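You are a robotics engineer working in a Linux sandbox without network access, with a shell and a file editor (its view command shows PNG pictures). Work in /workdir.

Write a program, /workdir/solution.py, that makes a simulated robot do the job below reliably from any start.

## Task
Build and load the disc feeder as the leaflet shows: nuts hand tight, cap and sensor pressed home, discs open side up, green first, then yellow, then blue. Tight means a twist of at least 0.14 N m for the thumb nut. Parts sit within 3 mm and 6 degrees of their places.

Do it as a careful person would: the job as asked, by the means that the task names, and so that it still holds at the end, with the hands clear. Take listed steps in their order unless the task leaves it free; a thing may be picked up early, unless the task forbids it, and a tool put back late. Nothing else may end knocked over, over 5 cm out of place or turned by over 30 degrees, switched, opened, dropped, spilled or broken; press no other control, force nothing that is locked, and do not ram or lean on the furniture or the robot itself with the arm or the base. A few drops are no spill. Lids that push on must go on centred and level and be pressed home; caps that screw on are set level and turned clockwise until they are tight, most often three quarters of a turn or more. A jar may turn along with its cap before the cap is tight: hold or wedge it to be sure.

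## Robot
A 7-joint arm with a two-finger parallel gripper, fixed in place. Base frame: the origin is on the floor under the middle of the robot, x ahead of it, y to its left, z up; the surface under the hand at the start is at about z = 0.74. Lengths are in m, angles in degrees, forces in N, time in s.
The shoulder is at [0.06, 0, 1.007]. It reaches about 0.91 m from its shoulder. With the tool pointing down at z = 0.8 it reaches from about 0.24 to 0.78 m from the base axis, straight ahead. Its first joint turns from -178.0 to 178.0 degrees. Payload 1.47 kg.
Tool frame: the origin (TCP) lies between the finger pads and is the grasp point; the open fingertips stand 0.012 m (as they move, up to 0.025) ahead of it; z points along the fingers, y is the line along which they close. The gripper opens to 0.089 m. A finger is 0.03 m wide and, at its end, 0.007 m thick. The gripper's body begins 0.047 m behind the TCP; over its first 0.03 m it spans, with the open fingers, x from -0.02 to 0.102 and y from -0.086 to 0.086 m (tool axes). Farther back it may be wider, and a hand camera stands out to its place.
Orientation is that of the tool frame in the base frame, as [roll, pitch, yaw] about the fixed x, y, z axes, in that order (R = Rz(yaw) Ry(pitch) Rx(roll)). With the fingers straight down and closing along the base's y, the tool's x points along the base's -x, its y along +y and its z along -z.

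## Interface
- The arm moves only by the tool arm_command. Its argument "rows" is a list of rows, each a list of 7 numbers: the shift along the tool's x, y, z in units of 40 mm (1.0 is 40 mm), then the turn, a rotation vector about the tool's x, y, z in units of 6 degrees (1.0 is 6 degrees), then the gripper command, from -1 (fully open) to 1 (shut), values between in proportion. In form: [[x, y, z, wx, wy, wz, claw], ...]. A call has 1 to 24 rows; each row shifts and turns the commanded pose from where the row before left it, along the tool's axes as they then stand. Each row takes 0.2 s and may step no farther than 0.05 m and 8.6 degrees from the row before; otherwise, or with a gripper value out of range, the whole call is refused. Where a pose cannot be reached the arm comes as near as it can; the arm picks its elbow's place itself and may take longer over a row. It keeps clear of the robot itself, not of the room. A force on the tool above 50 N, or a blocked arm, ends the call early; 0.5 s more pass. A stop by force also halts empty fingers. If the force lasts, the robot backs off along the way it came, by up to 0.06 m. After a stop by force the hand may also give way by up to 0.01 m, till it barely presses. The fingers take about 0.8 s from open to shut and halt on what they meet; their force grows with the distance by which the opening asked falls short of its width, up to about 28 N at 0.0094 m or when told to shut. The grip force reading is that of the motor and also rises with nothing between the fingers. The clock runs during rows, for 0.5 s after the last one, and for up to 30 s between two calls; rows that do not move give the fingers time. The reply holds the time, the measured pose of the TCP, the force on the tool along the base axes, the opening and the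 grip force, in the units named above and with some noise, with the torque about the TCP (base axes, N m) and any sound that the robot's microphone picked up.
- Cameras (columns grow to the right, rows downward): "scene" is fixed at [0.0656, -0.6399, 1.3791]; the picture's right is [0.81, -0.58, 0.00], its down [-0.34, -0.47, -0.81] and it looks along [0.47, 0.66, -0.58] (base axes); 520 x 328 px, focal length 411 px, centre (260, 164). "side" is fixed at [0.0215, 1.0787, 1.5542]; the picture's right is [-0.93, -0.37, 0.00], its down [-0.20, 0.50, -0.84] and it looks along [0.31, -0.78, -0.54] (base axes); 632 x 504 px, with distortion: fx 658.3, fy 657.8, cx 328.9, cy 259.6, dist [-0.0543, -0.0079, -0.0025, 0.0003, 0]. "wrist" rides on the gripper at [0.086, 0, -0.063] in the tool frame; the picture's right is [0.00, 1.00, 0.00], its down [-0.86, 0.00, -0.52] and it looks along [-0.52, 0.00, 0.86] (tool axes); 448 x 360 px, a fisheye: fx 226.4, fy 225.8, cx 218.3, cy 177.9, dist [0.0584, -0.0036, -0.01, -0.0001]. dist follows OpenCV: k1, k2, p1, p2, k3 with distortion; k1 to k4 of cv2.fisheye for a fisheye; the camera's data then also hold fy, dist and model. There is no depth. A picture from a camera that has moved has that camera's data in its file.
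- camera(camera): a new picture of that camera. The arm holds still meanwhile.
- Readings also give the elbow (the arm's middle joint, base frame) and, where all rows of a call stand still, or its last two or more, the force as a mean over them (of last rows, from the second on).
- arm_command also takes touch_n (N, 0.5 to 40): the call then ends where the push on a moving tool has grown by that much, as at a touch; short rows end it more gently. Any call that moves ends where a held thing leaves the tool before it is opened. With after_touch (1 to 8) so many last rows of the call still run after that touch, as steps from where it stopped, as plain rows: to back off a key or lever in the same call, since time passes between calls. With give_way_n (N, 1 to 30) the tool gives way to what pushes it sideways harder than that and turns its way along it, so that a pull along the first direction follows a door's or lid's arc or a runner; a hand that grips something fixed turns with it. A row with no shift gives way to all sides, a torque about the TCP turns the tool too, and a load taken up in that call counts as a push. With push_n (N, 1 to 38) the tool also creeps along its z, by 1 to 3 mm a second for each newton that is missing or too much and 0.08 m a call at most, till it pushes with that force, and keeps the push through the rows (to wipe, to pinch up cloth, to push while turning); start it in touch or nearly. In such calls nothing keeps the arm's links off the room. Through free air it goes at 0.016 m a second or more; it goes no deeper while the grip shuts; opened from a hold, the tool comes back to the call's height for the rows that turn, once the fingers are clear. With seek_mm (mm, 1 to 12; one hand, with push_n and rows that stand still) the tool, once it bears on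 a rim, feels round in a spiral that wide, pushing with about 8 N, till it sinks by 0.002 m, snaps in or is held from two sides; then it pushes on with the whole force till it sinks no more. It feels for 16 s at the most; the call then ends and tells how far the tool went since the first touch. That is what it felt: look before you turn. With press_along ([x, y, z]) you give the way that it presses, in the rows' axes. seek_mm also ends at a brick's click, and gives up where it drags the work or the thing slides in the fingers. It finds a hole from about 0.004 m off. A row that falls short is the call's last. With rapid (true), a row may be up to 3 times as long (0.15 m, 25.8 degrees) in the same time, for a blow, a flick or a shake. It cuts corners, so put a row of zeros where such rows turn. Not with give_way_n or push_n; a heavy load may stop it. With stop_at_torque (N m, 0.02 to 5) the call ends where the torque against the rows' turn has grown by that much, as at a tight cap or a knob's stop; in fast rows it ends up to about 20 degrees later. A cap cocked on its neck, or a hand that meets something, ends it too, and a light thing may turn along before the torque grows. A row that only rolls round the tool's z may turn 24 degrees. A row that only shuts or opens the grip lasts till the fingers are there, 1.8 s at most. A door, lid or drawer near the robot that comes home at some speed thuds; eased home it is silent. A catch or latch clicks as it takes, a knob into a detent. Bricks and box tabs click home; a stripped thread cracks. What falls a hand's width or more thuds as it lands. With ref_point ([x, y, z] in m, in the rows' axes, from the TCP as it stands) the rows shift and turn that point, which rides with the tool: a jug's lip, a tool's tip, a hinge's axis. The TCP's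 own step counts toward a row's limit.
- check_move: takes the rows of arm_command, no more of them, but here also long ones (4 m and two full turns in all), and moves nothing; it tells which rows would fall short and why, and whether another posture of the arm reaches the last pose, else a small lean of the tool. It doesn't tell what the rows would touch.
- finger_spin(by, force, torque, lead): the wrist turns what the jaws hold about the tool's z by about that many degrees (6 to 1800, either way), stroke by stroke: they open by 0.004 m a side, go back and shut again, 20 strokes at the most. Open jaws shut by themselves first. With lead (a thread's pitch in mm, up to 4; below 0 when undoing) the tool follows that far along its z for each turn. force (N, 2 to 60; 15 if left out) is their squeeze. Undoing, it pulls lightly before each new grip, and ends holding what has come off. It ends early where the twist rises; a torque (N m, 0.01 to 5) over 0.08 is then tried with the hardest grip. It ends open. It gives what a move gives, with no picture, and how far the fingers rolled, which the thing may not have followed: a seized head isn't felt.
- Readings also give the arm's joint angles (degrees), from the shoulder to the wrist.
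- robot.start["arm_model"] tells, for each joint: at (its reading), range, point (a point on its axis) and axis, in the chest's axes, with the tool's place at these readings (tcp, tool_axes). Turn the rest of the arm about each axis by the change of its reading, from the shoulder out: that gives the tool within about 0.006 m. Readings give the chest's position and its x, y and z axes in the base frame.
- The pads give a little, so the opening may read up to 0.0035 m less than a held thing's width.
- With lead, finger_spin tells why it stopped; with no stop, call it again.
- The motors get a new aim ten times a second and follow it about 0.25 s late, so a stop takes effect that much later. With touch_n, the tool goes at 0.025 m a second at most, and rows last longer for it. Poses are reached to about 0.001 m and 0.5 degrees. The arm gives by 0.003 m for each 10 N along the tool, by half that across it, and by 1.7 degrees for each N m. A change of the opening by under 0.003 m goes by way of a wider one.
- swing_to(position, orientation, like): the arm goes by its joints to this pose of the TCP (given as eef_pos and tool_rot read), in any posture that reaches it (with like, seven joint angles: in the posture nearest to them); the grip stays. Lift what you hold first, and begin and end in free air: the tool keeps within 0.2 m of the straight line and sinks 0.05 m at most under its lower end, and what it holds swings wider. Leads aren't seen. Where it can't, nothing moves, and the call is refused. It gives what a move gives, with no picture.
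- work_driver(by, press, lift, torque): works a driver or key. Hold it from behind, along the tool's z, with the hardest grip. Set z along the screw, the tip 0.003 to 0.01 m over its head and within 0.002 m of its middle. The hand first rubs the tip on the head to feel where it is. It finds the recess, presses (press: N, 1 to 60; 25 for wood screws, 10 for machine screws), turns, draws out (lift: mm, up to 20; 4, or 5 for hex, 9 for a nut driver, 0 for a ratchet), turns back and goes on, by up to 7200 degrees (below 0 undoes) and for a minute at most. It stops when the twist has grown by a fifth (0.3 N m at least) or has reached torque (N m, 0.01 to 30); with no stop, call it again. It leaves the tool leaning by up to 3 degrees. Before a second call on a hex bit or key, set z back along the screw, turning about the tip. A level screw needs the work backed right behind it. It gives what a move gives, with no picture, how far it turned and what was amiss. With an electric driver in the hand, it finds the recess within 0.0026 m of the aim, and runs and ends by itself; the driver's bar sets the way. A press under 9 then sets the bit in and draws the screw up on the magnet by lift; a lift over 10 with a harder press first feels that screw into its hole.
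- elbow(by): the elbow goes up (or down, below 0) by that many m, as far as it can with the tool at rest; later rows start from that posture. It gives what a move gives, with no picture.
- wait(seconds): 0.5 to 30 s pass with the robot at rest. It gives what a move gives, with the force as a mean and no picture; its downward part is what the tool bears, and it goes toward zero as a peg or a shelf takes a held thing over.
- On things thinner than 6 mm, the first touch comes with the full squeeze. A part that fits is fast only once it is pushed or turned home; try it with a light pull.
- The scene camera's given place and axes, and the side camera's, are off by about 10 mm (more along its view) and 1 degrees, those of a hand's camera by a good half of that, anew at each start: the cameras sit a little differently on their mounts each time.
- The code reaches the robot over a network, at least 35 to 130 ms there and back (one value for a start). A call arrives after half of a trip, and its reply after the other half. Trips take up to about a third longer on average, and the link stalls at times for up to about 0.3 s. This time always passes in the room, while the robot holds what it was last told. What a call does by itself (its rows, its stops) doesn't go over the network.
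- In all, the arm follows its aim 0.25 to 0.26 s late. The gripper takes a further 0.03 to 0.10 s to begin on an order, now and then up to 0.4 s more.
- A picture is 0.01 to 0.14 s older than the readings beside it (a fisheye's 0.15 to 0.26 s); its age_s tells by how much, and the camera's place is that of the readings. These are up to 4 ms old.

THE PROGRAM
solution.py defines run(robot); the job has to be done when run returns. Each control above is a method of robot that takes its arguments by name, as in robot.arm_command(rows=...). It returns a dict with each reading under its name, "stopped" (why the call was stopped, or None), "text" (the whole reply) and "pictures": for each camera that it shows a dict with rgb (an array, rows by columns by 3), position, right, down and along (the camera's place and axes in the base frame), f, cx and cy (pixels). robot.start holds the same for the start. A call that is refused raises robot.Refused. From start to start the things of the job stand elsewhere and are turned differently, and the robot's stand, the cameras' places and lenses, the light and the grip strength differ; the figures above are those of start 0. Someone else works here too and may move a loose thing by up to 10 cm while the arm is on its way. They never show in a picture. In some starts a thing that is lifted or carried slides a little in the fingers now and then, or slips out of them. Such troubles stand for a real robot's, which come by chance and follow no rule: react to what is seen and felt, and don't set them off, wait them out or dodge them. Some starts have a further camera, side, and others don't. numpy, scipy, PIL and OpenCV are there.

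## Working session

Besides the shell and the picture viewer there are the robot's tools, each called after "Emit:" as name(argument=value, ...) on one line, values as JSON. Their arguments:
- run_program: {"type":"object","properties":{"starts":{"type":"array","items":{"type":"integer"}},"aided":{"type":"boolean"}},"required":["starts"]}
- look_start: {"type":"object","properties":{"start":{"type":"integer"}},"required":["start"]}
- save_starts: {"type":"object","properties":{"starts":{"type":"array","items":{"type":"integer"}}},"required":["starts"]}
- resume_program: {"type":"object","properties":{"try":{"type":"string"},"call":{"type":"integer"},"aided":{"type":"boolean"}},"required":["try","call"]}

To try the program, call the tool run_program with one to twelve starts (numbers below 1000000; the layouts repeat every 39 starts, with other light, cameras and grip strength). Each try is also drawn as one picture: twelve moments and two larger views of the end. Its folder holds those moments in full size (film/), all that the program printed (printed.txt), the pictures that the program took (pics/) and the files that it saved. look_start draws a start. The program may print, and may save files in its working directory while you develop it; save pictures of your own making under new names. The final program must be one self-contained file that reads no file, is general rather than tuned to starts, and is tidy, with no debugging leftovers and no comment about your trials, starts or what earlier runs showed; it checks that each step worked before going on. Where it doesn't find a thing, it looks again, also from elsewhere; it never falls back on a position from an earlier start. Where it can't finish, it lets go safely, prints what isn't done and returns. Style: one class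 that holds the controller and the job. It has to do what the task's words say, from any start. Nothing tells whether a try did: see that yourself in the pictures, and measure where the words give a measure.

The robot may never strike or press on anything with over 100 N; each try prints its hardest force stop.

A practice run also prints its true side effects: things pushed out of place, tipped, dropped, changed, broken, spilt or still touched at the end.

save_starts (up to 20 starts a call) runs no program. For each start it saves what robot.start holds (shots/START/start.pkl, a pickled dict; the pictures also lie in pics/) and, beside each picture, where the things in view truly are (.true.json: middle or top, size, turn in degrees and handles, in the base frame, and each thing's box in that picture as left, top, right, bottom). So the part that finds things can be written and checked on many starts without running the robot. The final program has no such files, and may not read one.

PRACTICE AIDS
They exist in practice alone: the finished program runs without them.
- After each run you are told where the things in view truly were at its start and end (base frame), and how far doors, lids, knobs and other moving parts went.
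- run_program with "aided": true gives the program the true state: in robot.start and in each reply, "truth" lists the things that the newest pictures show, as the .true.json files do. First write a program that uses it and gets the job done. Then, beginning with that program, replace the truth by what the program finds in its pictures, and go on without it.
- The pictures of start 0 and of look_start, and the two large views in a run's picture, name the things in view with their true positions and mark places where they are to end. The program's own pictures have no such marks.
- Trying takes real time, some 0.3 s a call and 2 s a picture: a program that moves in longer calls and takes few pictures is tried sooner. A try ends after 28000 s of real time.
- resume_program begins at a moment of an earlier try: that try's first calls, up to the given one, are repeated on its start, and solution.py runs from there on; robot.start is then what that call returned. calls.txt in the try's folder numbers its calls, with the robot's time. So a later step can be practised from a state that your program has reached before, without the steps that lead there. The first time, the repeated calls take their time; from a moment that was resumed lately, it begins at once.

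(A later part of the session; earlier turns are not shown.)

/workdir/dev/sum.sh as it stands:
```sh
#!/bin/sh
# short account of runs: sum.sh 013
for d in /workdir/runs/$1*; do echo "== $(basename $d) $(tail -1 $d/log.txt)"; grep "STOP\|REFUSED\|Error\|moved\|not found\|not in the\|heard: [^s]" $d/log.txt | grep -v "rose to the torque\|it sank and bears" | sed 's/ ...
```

Emit:
run_program(starts=[1,3,4,5,6,8])

```text
start 1: the program ran to its end; ended at 686 s after 236 calls; force stops 0; side effects: none; picture: runs/013_start1/film.png
truly, at the start (base frame, m): pusher block middle [0.254, 0.226, 0.759], turned -45.0 degrees; air cylinder middle [0.353, 0.449, 0.761], turned 175.0 degrees; magazine bridge middle [0.543, 0.029, 0.748], turned 169.0 degrees; magazine tube middle [0.253, 0.068, 0.78], turned 45.0 degrees; test disc middle [0.668, 0.341, 0.752], turned -102.0 degrees; test disc middle [0.477, 0.364, 0.756], turned 143.0 degrees; test disc middle [0.399, 0.38, 0.756], turned -163.0 degrees; light sensor middle [0.341, -0.171, 0.761], turned 83.0 degrees; thumb nut middle [0.442, -0.289, 0.746], turned -105.0 degrees; thumb nut middle [0.299, -0.213, 0.75], turned 28.0 degrees; pivot cap middle [0.615, 0.338, 0.748], turned 119.0 degrees; kitting tray middle [0.394, 0.381, 0.746], turned -89.0 degrees; linen tray middle [0.368, 0.655, 0.755], turned -90.0 degrees; leaflet middle [0.734, 0.056, 0.873], turned -82.0 degrees
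truly, at the end (base frame, m): pusher block middle [0.423, 0.117, 0.773], turned -90.0 degrees; air cylinder middle [0.423, 0.193, 0.787], turned -90.0 degrees; magazine bridge middle [0.423, 0.058, 0.789], turned 90.0 degrees; magazine tube middle [0.424, 0.058, 0.827], turned 45.0 degrees; test disc middle [0.668, 0.341, 0.752], turned -102.0 degrees; test disc middle [0.477, 0.364, 0.756], turned 143.0 degrees; test disc middle [0.399, 0.38, 0.756], turned -163.0 degrees; light sensor middle [0.469, -0.01, 0.771], turned -90.0 degrees; thumb nut middle [0.472, 0.058, 0.803], turned -18.0 degrees; thumb nut middle [0.374, 0.058, 0.803], turned 70.0 degrees; pivot cap middle [0.423, 0.249, 0.794], turned -15.0 degrees; kitting tray middle [0.396, -0.169, 0.746], turned -90.0 degrees; leaflet middle [0.734, 0.056, 0.873], turned -82.0 degrees; kitting tray middle [0.394, 0.381, 0.746], turned -89.0 degrees
most recent call last):
  File "solution.py", line 1098, in run
    try: _run(_wrap_robot(robot))
         ~~~~^^^^^^^^^^^^^^^^^^^^
  File "solution.py", line 1061, in run
    Assembler(robot).work()
    ~~~~~~~~~~~~~~~~~~~~~^^
  File "solution.py", line 1043, in work
    goal = self.pick(name)
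  File "solution.py", line 927, in pick
    self.travel(raised(hover, part.model.high[2] + 50))
    ~~~~~~~~~~~^^^^^^^^^^^^^^^^^^^^^^^^^^^^^^^^^^^^^^^^
  File "solution.py", line 746, in travel
    raise RuntimeError('there is no clear way for the hand')
RuntimeError: there is no clear way for the hand

start 3: the program ran to its end; ended at 790 s after 414 calls; force stops 0; side effects: none; picture: runs/013_start3/film.png
truly, at the start (base frame, m): pusher block middle [0.188, 0.443, 0.759], turned 46.0 degrees; air cylinder middle [0.189, 0.617, 0.761], turned -49.0 degrees; magazine bridge middle [0.639, 0.304, 0.752], turned -46.0 degrees; magazine tube middle [0.587, 0.156, 0.784], turned -129.0 degrees; test disc middle [0.499, 0.559, 0.752], turned -153.0 degrees; test disc middle [0.289, 0.647, 0.756], turned 37.0 degrees; test disc middle [0.102, 0.463, 0.752], turned -40.0 degrees; light sensor middle [0.393, 0.282, 0.757], turned 74.0 degrees; thumb nut middle [0.493, 0.1, 0.746], turned 179.0 degrees; thumb nut middle [0.573, 0.495, 0.746], turned -79.0 degrees; pivot cap middle [0.322, 0.33, 0.748], turned 76.0 degrees; kitting tray middle [0.635, 0.24, 0.746], turned -49.0 degrees
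truly, at the end (base frame, m): pusher block middle [0.429, 0.453, 0.773], turned -45.0 degrees; air cylinder middle [0.189, 0.617, 0.761], turned -49.0 degrees; magazine bridge middle [0.471, 0.411, 0.789], turned -45.0 degrees; magazine tube middle [0.596, 0.213, 0.769], turned 168.0 degrees; test disc middle [0.471, 0.411, 0.766], turned 77.0 degrees; test disc middle [0.472, 0.41, 0.79], turned 8.0 degrees; test disc middle [0.475, 0.41, 0.814], turned -84.0 degrees; light sensor middle [0.551, 0.395, 0.771], turned -45.0 degrees; thumb nut middle [0.436, 0.376, 0.803], turned -63.0 degrees; thumb nut middle [0.573, 0.495, 0.746], turned -79.0 degrees; pivot cap middle [0.322, 0.33, 0.748], turned 76.0 degrees; leaflet middle [0.618, 0.653, 0.873], turned -47.0 degrees; kitting tray middle [0.635, 0.24, 0.746], turned -49.0 degrees; kitting tray middle [0.209, 0.634, 0.746], turned -46.0 degrees

start 4: the program ran to its end; ended at 810 s after 314 calls; force stops 0; side effects: none; picture: runs/013_start4/film.png
truly, at the start (base frame, m): pusher block middle [0.184, 0.368, 0.759], turned -166.0 degrees; air cylinder middle [-0.104, 0.421, 0.761], turned 68.0 degrees; magazine bridge middle [0.385, 0.584, 0.752], turned -4.0 degrees; magazine tube middle [0.19, 0.625, 0.78], turned -46.0 degrees; test disc middle [0.112, 0.638, 0.752], turned 94.0 degrees; test disc middle [-0.096, 0.671, 0.752], turned 30.0 degrees; test disc middle [0.045, 0.67, 0.752], turned 75.0 degrees; light sensor middle [0.374, 0.433, 0.761], turned -137.0 degrees; thumb nut middle [0.453, 0.337, 0.746], turned 117.0 degrees; thumb nut middle [0.265, 0.668, 0.746], turned 159.0 degrees; pivot cap middle [0.111, 0.326, 0.748], turned 87.0 degrees; kitting tray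 middle [-0.166, 0.484, 0.746], turned -2.0 degrees; linen tray middle [-0.405, 0.468, 0.755], turned 0.0 degrees
truly, at the end (base frame, m): pusher block middle [0.133, 0.523, 0.773], turned 0.0 degrees; air cylinder middle [0.058, 0.524, 0.787], turned 0.0 degrees; magazine bridge middle [0.192, 0.523, 0.789], turned 0.0 degrees; magazine tube middle [0.192, 0.523, 0.827], turned -53.0 degrees; test disc middle [0.195, 0.523, 0.766], turned 100.0 degrees; test disc middle [0.192, 0.524, 0.79], turned -8.0 degrees; test disc middle [0.192, 0.522, 0.814], turned -14.0 degrees; light sensor middle [0.26, 0.569, 0.771], turned 0.0 degrees; thumb nut middle [0.192, 0.474, 0.803], turned -7.0 degrees; thumb nut middle [0.192, 0.572, 0.803], turned -135.0 degrees; pivot cap middle [0.001, 0.523, 0.794], turned -167.0 degrees; kitting tray middle [0.425, 0.533, 0.746], turned -7.0 degrees; leaflet middle [0.12, 0.843, 0.873], turned -8.0 degrees

start 5: the program ran to its end; ended at 934 s after 412 calls; force stops 0; side effects: none; picture: runs/013_start5/film.png
truly, at the start (base frame, m): pusher block middle [0.137, 0.659, 0.763], turned 151.0 degrees; air cylinder middle [0.182, 0.393, 0.757], turned 175.0 degrees; magazine bridge middle [0.27, 0.26, 0.748], turned -110.0 degrees; magazine tube middle [0.632, 0.318, 0.78], turned 34.0 degrees; test disc middle [0.301, 0.633, 0.752], turned -64.0 degrees; test disc middle [0.037, 0.583, 0.756], turned 129.0 degrees; test disc middle [0.043, 0.463, 0.756], turned 111.0 degrees; light sensor middle [0.524, 0.104, 0.761], turned -145.0 degrees; thumb nut middle [0.538, 0.309, 0.75], turned 176.0 degrees; thumb nut middle [0.712, 0.249, 0.746], turned 50.0 degrees; pivot cap middle [0.024, 0.691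, 0.748], turned -133.0 degrees; kitting tray middle [0.508, 0.197, 0.746], turned -45.0 degrees
truly, at the end (base frame, m): pusher block middle [0.316, 0.421, 0.782], turned -28.0 degrees; air cylinder middle [0.27, 0.473, 0.796], turned -42.0 degrees; magazine bridge middle [0.364, 0.375, 0.789], turned -45.0 degrees; magazine tube middle [0.364, 0.375, 0.827], turned 50.0 degrees; test disc middle [0.366, 0.376, 0.766], turned 165.0 degrees; test disc middle [0.365, 0.375, 0.79], turned 81.0 degrees; test disc middle [0.221, 0.363, 0.76], turned -28.0 degrees; light sensor middle [0.445, 0.36, 0.771], turned -45.0 degrees; thumb nut middle [0.33, 0.341, 0.803], turned 70.0 degrees; thumb nut middle [0.399, 0.41, 0.803], turned 71.0 degrees; pivot cap middle [0.229, 0.511, 0.796], turned 47.0 degrees; kitting tray middle [0.09, 0.579, 0.746], turned -47.0 degrees; linen tray middle [-0.097, 0.759, 0.755], turned -45.0 degrees; leaflet middle [0.481, 0.679, 0.873], turned -41.0 degrees

start 6: the program ran to its end; ended at 636 s after 297 calls; force stops 0; side effects: none; picture: runs/013_start6/film.png
truly, at the start (base frame, m): pusher block middle [0.284, 0.216, 0.759], turned -20.0 degrees; air cylinder middle [0.231, 0.488, 0.761], turned 61.0 degrees; magazine bridge middle [0.621, 0.074, 0.752], turned -39.0 degrees; magazine tube middle [0.654, 0.262, 0.78], turned 74.0 degrees; test disc middle [0.598, 0.313, 0.752], turned 136.0 degrees; test disc middle [0.373, 0.624, 0.752], turned -2.0 degrees; test disc middle [0.169, 0.302, 0.752], turned 155.0 degrees; light sensor middle [0.71, 0.201, 0.757], turned 127.0 degrees; thumb nut middle [0.402, 0.155, 0.746], turned -71.0 degrees; thumb nut middle [0.353, 0.119, 0.746], turned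 16.0 degrees; pivot cap middle [0.293, 0.46, 0.751], turned 117.0 degrees
truly, at the end (base frame, m): pusher block middle [0.464, 0.276, 0.773], turned -45.0 degrees; air cylinder middle [0.411, 0.329, 0.787], turned -45.0 degrees; magazine bridge middle [0.506, 0.234, 0.789], turned -45.0 degrees; magazine tube middle [0.506, 0.235, 0.827], turned 149.0 degrees; test disc middle [0.508, 0.233, 0.766], turned -141.0 degrees; test disc middle [0.506, 0.234, 0.79], turned -30.0 degrees; test disc middle [0.506, 0.235, 0.814], turned 140.0 degrees; light sensor middle [0.586, 0.218, 0.771], turned -45.0 degrees; thumb nut middle [0.54, 0.269, 0.803], turned -92.0 degrees; thumb nut middle [0.477, 0.191, 0.808], turned -120.0 degrees; pivot cap middle [0.371, 0.369, 0.794], turned -168.0 degrees; leaflet middle [0.682, 0.491, 0.873], turned -52.0 degrees; kitting tray middle [0.624, 0.011, 0.746], turned -42.0 degrees; kitting tray middle [0.246, 0.458, 0.746], turned -45.0 degrees

start 8: the program ran to its end; ended at 906 s after 608 calls; force stops 0; side effects: none; picture: runs/013_start8/film.png
truly, at the start (base frame, m): pusher block middle [0.166, 0.484, 0.763], turned -18.0 degrees; air cylinder middle [0.262, 0.352, 0.757], turned -40.0 degrees; magazine bridge middle [0.383, 0.215, 0.748], turned 79.0 degrees; magazine tube middle [0.658, 0.198, 0.784], turned 127.0 degrees; test disc middle [0.204, 0.33, 0.752], turned 126.0 degrees; test disc middle [0.086, 0.401, 0.752], turned -111.0 degrees; test disc middle [0.418, 0.577, 0.752], turned 121.0 degrees; light sensor middle [0.514, 0.427, 0.757], turned -36.0 degrees; thumb nut middle [0.458, 0.073, 0.746], turned -169.0 degrees; thumb nut middle [0.595, 0.125, 0.75], turned 94.0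 degrees; pivot cap middle [0.056, 0.464, 0.748], turned -105.0 degrees; kitting tray middle [0.201, 0.579, 0.746], turned -41.0 degrees
truly, at the end (base frame, m): pusher block middle [0.429, 0.382, 0.773], turned -44.0 degrees; air cylinder middle [0.375, 0.436, 0.787], turned -45.0 degrees; magazine bridge middle [0.47, 0.34, 0.789], turned 135.0 degrees; magazine tube middle [0.658, 0.198, 0.784], turned 127.0 degrees; test disc middle [0.204, 0.33, 0.752], turned 126.0 degrees; test disc middle [0.086, 0.401, 0.752], turned -111.0 degrees; test disc middle [0.418, 0.577, 0.752], turned 121.0 degrees; light sensor middle [0.551, 0.325, 0.771], turned -45.0 degrees; thumb nut middle [0.536, 0.233, 0.746], turned 152.0 degrees; thumb nut middle [0.376, 0.231, 0.746], turned -84.0 degrees; pivot cap middle [0.335, 0.475, 0.794], turned 120.0 degrees; kitting tray middle [0.613, 0.136, 0.746], turned -43.0 degrees
```

```bash
cd /workdir && dev/sum.sh 013
```

```text
== 013_start1 cpu 60.38
  # the pusher has moved
    raise RuntimeError('there is no clear way for the hand')
RuntimeError: there is no clear way for the hand
== 013_start3 cpu 85.52
  # the cylinder has moved
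  # the cylinder has moved
  # the cylinder has moved
  # the cylinder has moved
  # the cylinder has moved
  # the cylinder has moved
  # the cap has moved
  # the cap has moved
  # the cap has moved
  # the cap has moved
  # the cap has moved
  # the cap has moved
  # the second nut has moved
  # the second nut has moved
  # the second nut has moved
  # the second nut has moved
  # the second nut has moved
  # the second nut has moved
  # the tube is not in the fingers
  # the tube has moved
  # the tube has moved
  # the tube has moved
  # the tube has moved
  # the tube has moved
365 set_fingers<put 3  [471.  411.4 892.9] gap 48.8  heard: thud
== 013_start4 cpu 76.23
198 park<work 8 {'touch_n': 3} [422.1 533.4 775.2] gap 21.6 STOP stopped in row 8: the force on the tool changed by as much as was asked
265 set_fingers<put 3  [192.2 522.7 894.9] gap 48.8  heard: thud
== 013_start5 cpu 81.26
59 travel<put 7  [323.  416.7 831.6] gap 30.0 STOP stopped in row 7: the held thing left the tool
  # the pusher was not found
231 travel<put 22  [582.7 344.5 856.4] gap 10.4 STOP stopped in row 11: the held thing left the tool
  # the second nut has moved
355 set_fingers<put 3  [365.  375.8 895.7] gap 48.9  heard: thud
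372 travel<put 20  [286.3 386.9 883.4] gap 27.9 STOP stopped in row 16: the held thing left the tool
  # the blue disc was not found
== 013_start6 cpu 66.41
177 put<work<run  {'by': 1440, 'force': 25, 'torque': 0.2, 'lead': 1.0} [478.3 194.6 830.1] gap 11.7 STOP the grip shut on nothing
247 set_fingers<put 3  [506.7 234.5 894.6] gap 48.9  heard: thud
== 013_start8 cpu 99.48
  # the pusher has moved
182 put<work<run  {'by': 1440, 'force': 25, 'torque': 0.2, 'lead': 1.0} [439.6 304.2 837.2] gap 0.1 STOP the grip shut on nothing
221 swing_to REFUSED it found no way there; nothing moved
224 put<work<run  {'by': 1440, 'force': 25, 'torque': 0.2, 'lead': 1.0} [518.2 254.4 786.2] gap 0.2 STOP the grip shut on nothing
  # the tube has moved
  # the tube has moved
  # the tube has moved
  # the tube has moved
  # the tube has moved
  # the tube has moved
  # the green disc has moved
  # the green disc was not found
  # the yellow disc has moved
  # the yellow disc was not found
  # the blue disc has moved
  # the blue disc was not found
```

```bash
cd /workdir && wc -l dev/src/*.py && cat dev/src/1_geometry.py dev/src/2_shapes.py
```

```text
   62 dev/src/1_geometry.py
  174 dev/src/2_shapes.py
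  138 dev/src/3_vision.py
   90 dev/src/4_search.py
  193 dev/src/5_plan.py
  404 dev/src/6_job.py
 1061 total
"""Builds and loads the disc feeder.

Lengths are in mm and angles in degrees. A pose is a 4 x 4 matrix. Every thing has its origin at the
middle of its foot. The feeder's x runs along the channel, from the post toward the sensor.
"""
from types import SimpleNamespace

import cv2
import numpy as np
from scipy import fft
from scipy.optimize import least_squares
from scipy.spatial import cKDTree
from scipy.spatial.transform import Rotation


# ---------------------------------------------------------------------------------------------- poses

def frame(shift=(0, 0, 0), turn=(0, 0, 0)):
    """The pose with this origin and this rotation vector."""
    pose = np.eye(4)
    pose[:3, :3] = Rotation.from_rotvec(np.array(turn, float), degrees=True).as_matrix()
    pose[:3, 3] = shift
    return pose


def level(x, y, z, yaw=0.0):
    return frame((x, y, z), (0, 0, yaw))


def inverse(pose):
    return np.linalg.inv(pose)


def apply(pose, points):
    return np.asarray(points, float) @ pose[:3, :3].T + pose[:3, 3]


def turn_of(pose):
    return Rotation.from_matrix(pose[:3, :3]).as_rotvec(degrees=True)


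def yaw_of(pose):
    return np.degrees(np.arctan2(pose[0, 1] * -1 + pose[1, 0], pose[0, 0] + pose[1, 1]))


def lean_of(pose):
    """How far the pose's z is from straight up."""
    return np.degrees(np.arccos(np.clip(pose[2, 2], -1, 1)))


def wrap(angle):
    return (angle + 180) % 360 - 180


def distance(a, b):
    """The level distance between two poses."""
    return np.hypot(*(a[:2, 3] - b[:2, 3]))


def raised(pose, height):
    return frame((0, 0, height)) @ pose


# --------------------------------------------------------------------------------------------- shapes

def stroke(start, end):
    """Points along a straight edge, each with the edge's direction: rows of six numbers."""
    start, end = np.array(start, float), np.array(end, float)
    length = np.linalg.norm(end - start)
    count = int(np.clip(length / 1.2, 1, 150))
    points = start + (end - start) * (np.arange(count)[:, None] + 0.5) / count
    return np.c_[points, np.tile((end - start) / max(length, 1e-9), (count, 1))]


def loop(corners, z):
    return np.vstack([stroke((*a, z), (*b, z)) for a, b in zip(corners, corners[1:] + corners[:1])])


def circle(x, y, radius, z):
    angle = np.linspace(0, 2 * np.pi, max(16, int(5 * radius)), endpoint=False)
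    cos, sin = np.cos(angle), np.sin(angle)
    return np.c_[x + radius * cos, y + radius * sin, z + 0 * cos, -sin, cos, 0 * cos]


def rectangle(x0, x1, y0, y1):
    return [(x0, y0), (x1, y0), (x1, y1), (x0, y1)]


def moved(pose, edges):
    return np.c_[apply(pose, edges[:, :3]), edges[:, 3:] @ pose[:3, :3].T]


def solid(pose, half, is_round, bore, edges):
    """A box or a cylinder about its own z, perhaps with a bore along that axis."""
    return SimpleNamespace(pose=pose, inward=inverse(pose), half=np.array(half, float), is_round=is_round,
                           bore=bore, edges=edges)


def block(x0, x1, y0, y1, z0, z1, bore=0, outline=None):
    outline = rectangle(x0, x1, y0, y1) if outline is None else outline
    edges = [np.zeros((0, 6))] + [stroke((*corner, z0), (*corner, z1)) for corner in outline]
    if outline:
        edges += [loop(outline, z0), loop(outline, z1)]
    return solid(frame(((x0 + x1) / 2, (y0 + y1) / 2, (z0 + z1) / 2)),
                 (abs(x1 - x0) / 2, abs(y1 - y0) / 2, (z1 - z0) / 2), False, bore, np.vstack(edges))


def peg(x, y, radius, z0, z1, bore=0):
    edges = [circle(x, y, r, z) for r in (radius, bore) if r for z in (z0, z1)]
    return solid(frame((x, y, (z0 + z1) / 2)), (radius, radius, (z1 - z0) / 2), True, bore, np.vstack(edges))


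def rod(x0, x1, z, radius):
    return solid(frame(((x0 + x1) / 2, 0, z), (0, 90, 0)), (radius, radius, (x1 - x0) / 2), True, 0,
                 np.zeros((0, 6)))


def shape(solids, marks=(), clear=False):
    """A model made of solids. Marks are further edges; a clear thing hides nothing."""
    corners = np.array([[x, y, z] for x in (-1, 1) for y in (-1, 1) for z in (-1, 1)])
    extent = np.vstack([apply(s.pose, corners * s.half) for s in solids])
    return SimpleNamespace(key=object(), solids=solids, edges=np.vstack([s.edges for s in solids] + list(marks)), clear=clear,
                           low=extent.min(0), high=extent.max(0), reach=np.linalg.norm(extent, axis=1).max())


def outline_from(model, eye):
    """The model's edges with the sides of its round solids as they are seen from this point."""
    edges = [model.edges]
    for part in model.solids:
        if part.is_round:
            x, y, _ = apply(part.inward, eye)
            radius, _, half = part.half
            spread = np.arccos(min(radius / max(np.hypot(x, y), 1e-6), 1))
            for angle in np.arctan2(y, x) + np.array([spread, -spread]) if spread else ():
                foot = radius * np.cos(angle), radius * np.sin(angle)
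                edges.append(moved(part.pose, stroke((*foot, -half), (*foot, half))))
    return np.vstack(edges)


def hides(model, points, eye, margin=-0.15):
    """Which of the points the model hides from the eye, all in the model's frame."""
    hidden = np.zeros(len(points), bool)
    for part in [] if model.clear else model.solids:
        start = apply(part.inward, points)
        ray = apply(part.inward, eye) - start + 1e-9
        half = part.half + margin
        bounds = np.stack([(-half - start) / ray, (half - start) / ray])
        enter, leave = np.maximum(bounds.min(0).max(1), 0), np.minimum(bounds.max(0).min(1), 1)
        if part.is_round:
            square = (ray[:, :2] ** 2).sum(1)
            middle = -(start[:, :2] * ray[:, :2]).sum(1) / square
            chord = np.sqrt(np.maximum(middle ** 2 - ((start[:, :2] ** 2).sum(1) - half[0] ** 2) / square, 0))
            enter, leave = np.maximum(enter, middle - chord), np.minimum(leave, middle + chord)
        hit = enter < leave
        if part.bore:
            widest = np.maximum(*[np.hypot(*(start + ray * t[:, None])[:, :2].T) for t in (enter, leave)])
            hit &= widest > part.bore - margin
        hidden |= hit
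    return hidden


def gap_to(model, points):
    """The distance from each point to the model, below zero inside it."""
    least = np.full(len(points), np.inf)
    for part in model.solids:
        local = np.abs(apply(part.inward, points))
        radial = np.hypot(local[:, 0], local[:, 1])
        if part.is_round:
            local = np.c_[radial, radial * 0, local[:, 2]]
        beyond = local - part.half
        gap = np.linalg.norm(np.maximum(beyond, 0), axis=1) + np.minimum(beyond.max(1), 0)
        least = np.minimum(least, np.maximum(gap, part.bore - radial) if part.bore else gap)
    return least


POST_X, STUD_X, STUD_Y = -133.9, 57.3, 49.05

FEEDER = shape(
    [block(-148.3, 148.3, -64.5, 64.5, 0, 13.9),
     block(-41.8, -36.1, -28.7, 28.7, 13.9, 21, outline=[]), block(143.3, 149.2, -28.7, 28.7, 13.9, 21, outline=[]),
     peg(POST_X, 0, 6.9, 13.9, 38), peg(POST_X, 0, 4, 38, 54.6),
     peg(117.2, 46.17, 3.75, 13.9, 21.5), peg(133, 46.17, 2.56, 13.9, 21.5)]
    + [block(x - 6.8, x + 6.8, -11.8, 11.8, 13.9, 29.3) for x in (-113.85, -56.06)]
    + [block(-41.8, 149.2, side * 21.9, side * 28.7, 13.9, 21, outline=[]) for side in (-1, 1)]
    + [block(28.4, 85.7, side * 21.9, side * 62.7, 13.9, 40.4) for side in (-1, 1)]
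    + [peg(STUD_X, side * STUD_Y, 3, 40.4, 63.8) for side in (-1, 1)],
    [loop(rectangle(-83.8, -14.1, -54.85, -41.2), 14.2)]
    + [loop(wall, z) for wall in (rectangle(-41.8, 149.2, -28.7, 28.7), rectangle(-36.1, 143.3, -21.9, 21.9))
       for z in (13.9, 21)])
PUSHER = shape([block(-32.8, 32.8, -20.6, 20.6, 0, 23.6,
                      outline=[(-32.8, -20.6), (32.8, -20.6), (32.8, -14), (29, 0), (32.8, 14), (32.8, 20.6),
                               (-32.8, 20.6)]),
                peg(-19, 0, 4, 23.6, 37.3)])
CYLINDER = shape([block(-43.5, -29, -12, 12, 0, 23.8), block(14.5, 28.3, -12, 12, 0, 23.8),
                  peg(-36.3, 0, 4.2, 23.8, 35), peg(21.4, 0, 4.2, 23.8, 35),
                  peg(-56.5, 0, 10, 8, 16, bore=4.4), peg(56.5, 0, 10, 8, 16, bore=4.4),
                  rod(-29, 14.5, 12, 10.5), rod(28.3, 46.5, 12, 2.5)])
BRIDGE = shape([block(-29, 29, -63, 63, 0, 7, bore=21.4, outline=[]),
                block(-29, 29, -63, 63, 7, 16, bore=26.8, outline=[])],
               [block(-29, 29, -63, 63, 0, 16).edges, circle(0, 0, 26.8, 16), circle(0, 0, 21.4, 0),
                circle(0, -49, 3.35, 16), circle(0, 49, 3.35, 16)])
SENSOR = shape([block(-16, 16, -10, 10, 0, 34)])
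CAP = shape([peg(0, 0, 8, 0, 14)])
NUT = shape([peg(0, 0, 11, 0, 12, bore=3)])
TUBE = shape([peg(0, 0, 25, 0, 80, bore=21)], clear=True)
DISC = shape([peg(0, 0, 20, 0, 24, bore=15)])
LEAFLET = shape([solid(frame((0, side * 47, 132), (side * 20, 0, 0)), (210, 1.5, 141), False, 0, np.zeros((0, 6)))
                 for side in (-1, 1)],
                [loop(rectangle(-210, 210, -96.5, 96.5), 0.5)]
                + [stroke((x, y, 0.5), (x, 0, 265)) for x in (-210, 210) for y in (-96.5, 96.5)])
LEAFLET_FOOT = shape([block(-210, 210, 0, 14, -4, 2, outline=[])], [stroke((-210, 0, 2), (210, 0, 2))])


def tray(length, width, height):
    x, y = length / 2, width / 2
    return shape([block(-x, x, -y, y, 0, 4, outline=[])]
                 + [block(side * (x - 5), side * x, -y, y, 0, height, outline=[]) for side in (-1, 1)]
                 + [block(-x, x, side * (y - 5), side * y, 0, height, outline=[]) for side in (-1, 1)],
                 [loop(rectangle(1 - x, x - 1, 1 - y, y - 1), height)])


TRAY, DEEP_TRAY = tray(200, 280, 12), tray(220, 280, 30)


def fingertip(gap):
    """How far the fingertips stand ahead of the TCP."""
    return np.sqrt(57 ** 2 - (gap / 2 - 9) ** 2) - 31.8


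def fingers(gap):
    """The fingers with their links at this opening, in the tool's frame."""
    tip, inner = fingertip(gap), gap / 2
    return shape([block(-x, x, side * (inner + y0), side * (inner + y1), tip - back, tip - front)
                  for side in (-1, 1)
                  for x, y0, y1, front, back in ((15, 0, 7, 0, 38), (15, 0, 12, 12, 45), (17, -4, 19, 38, 70))])
```

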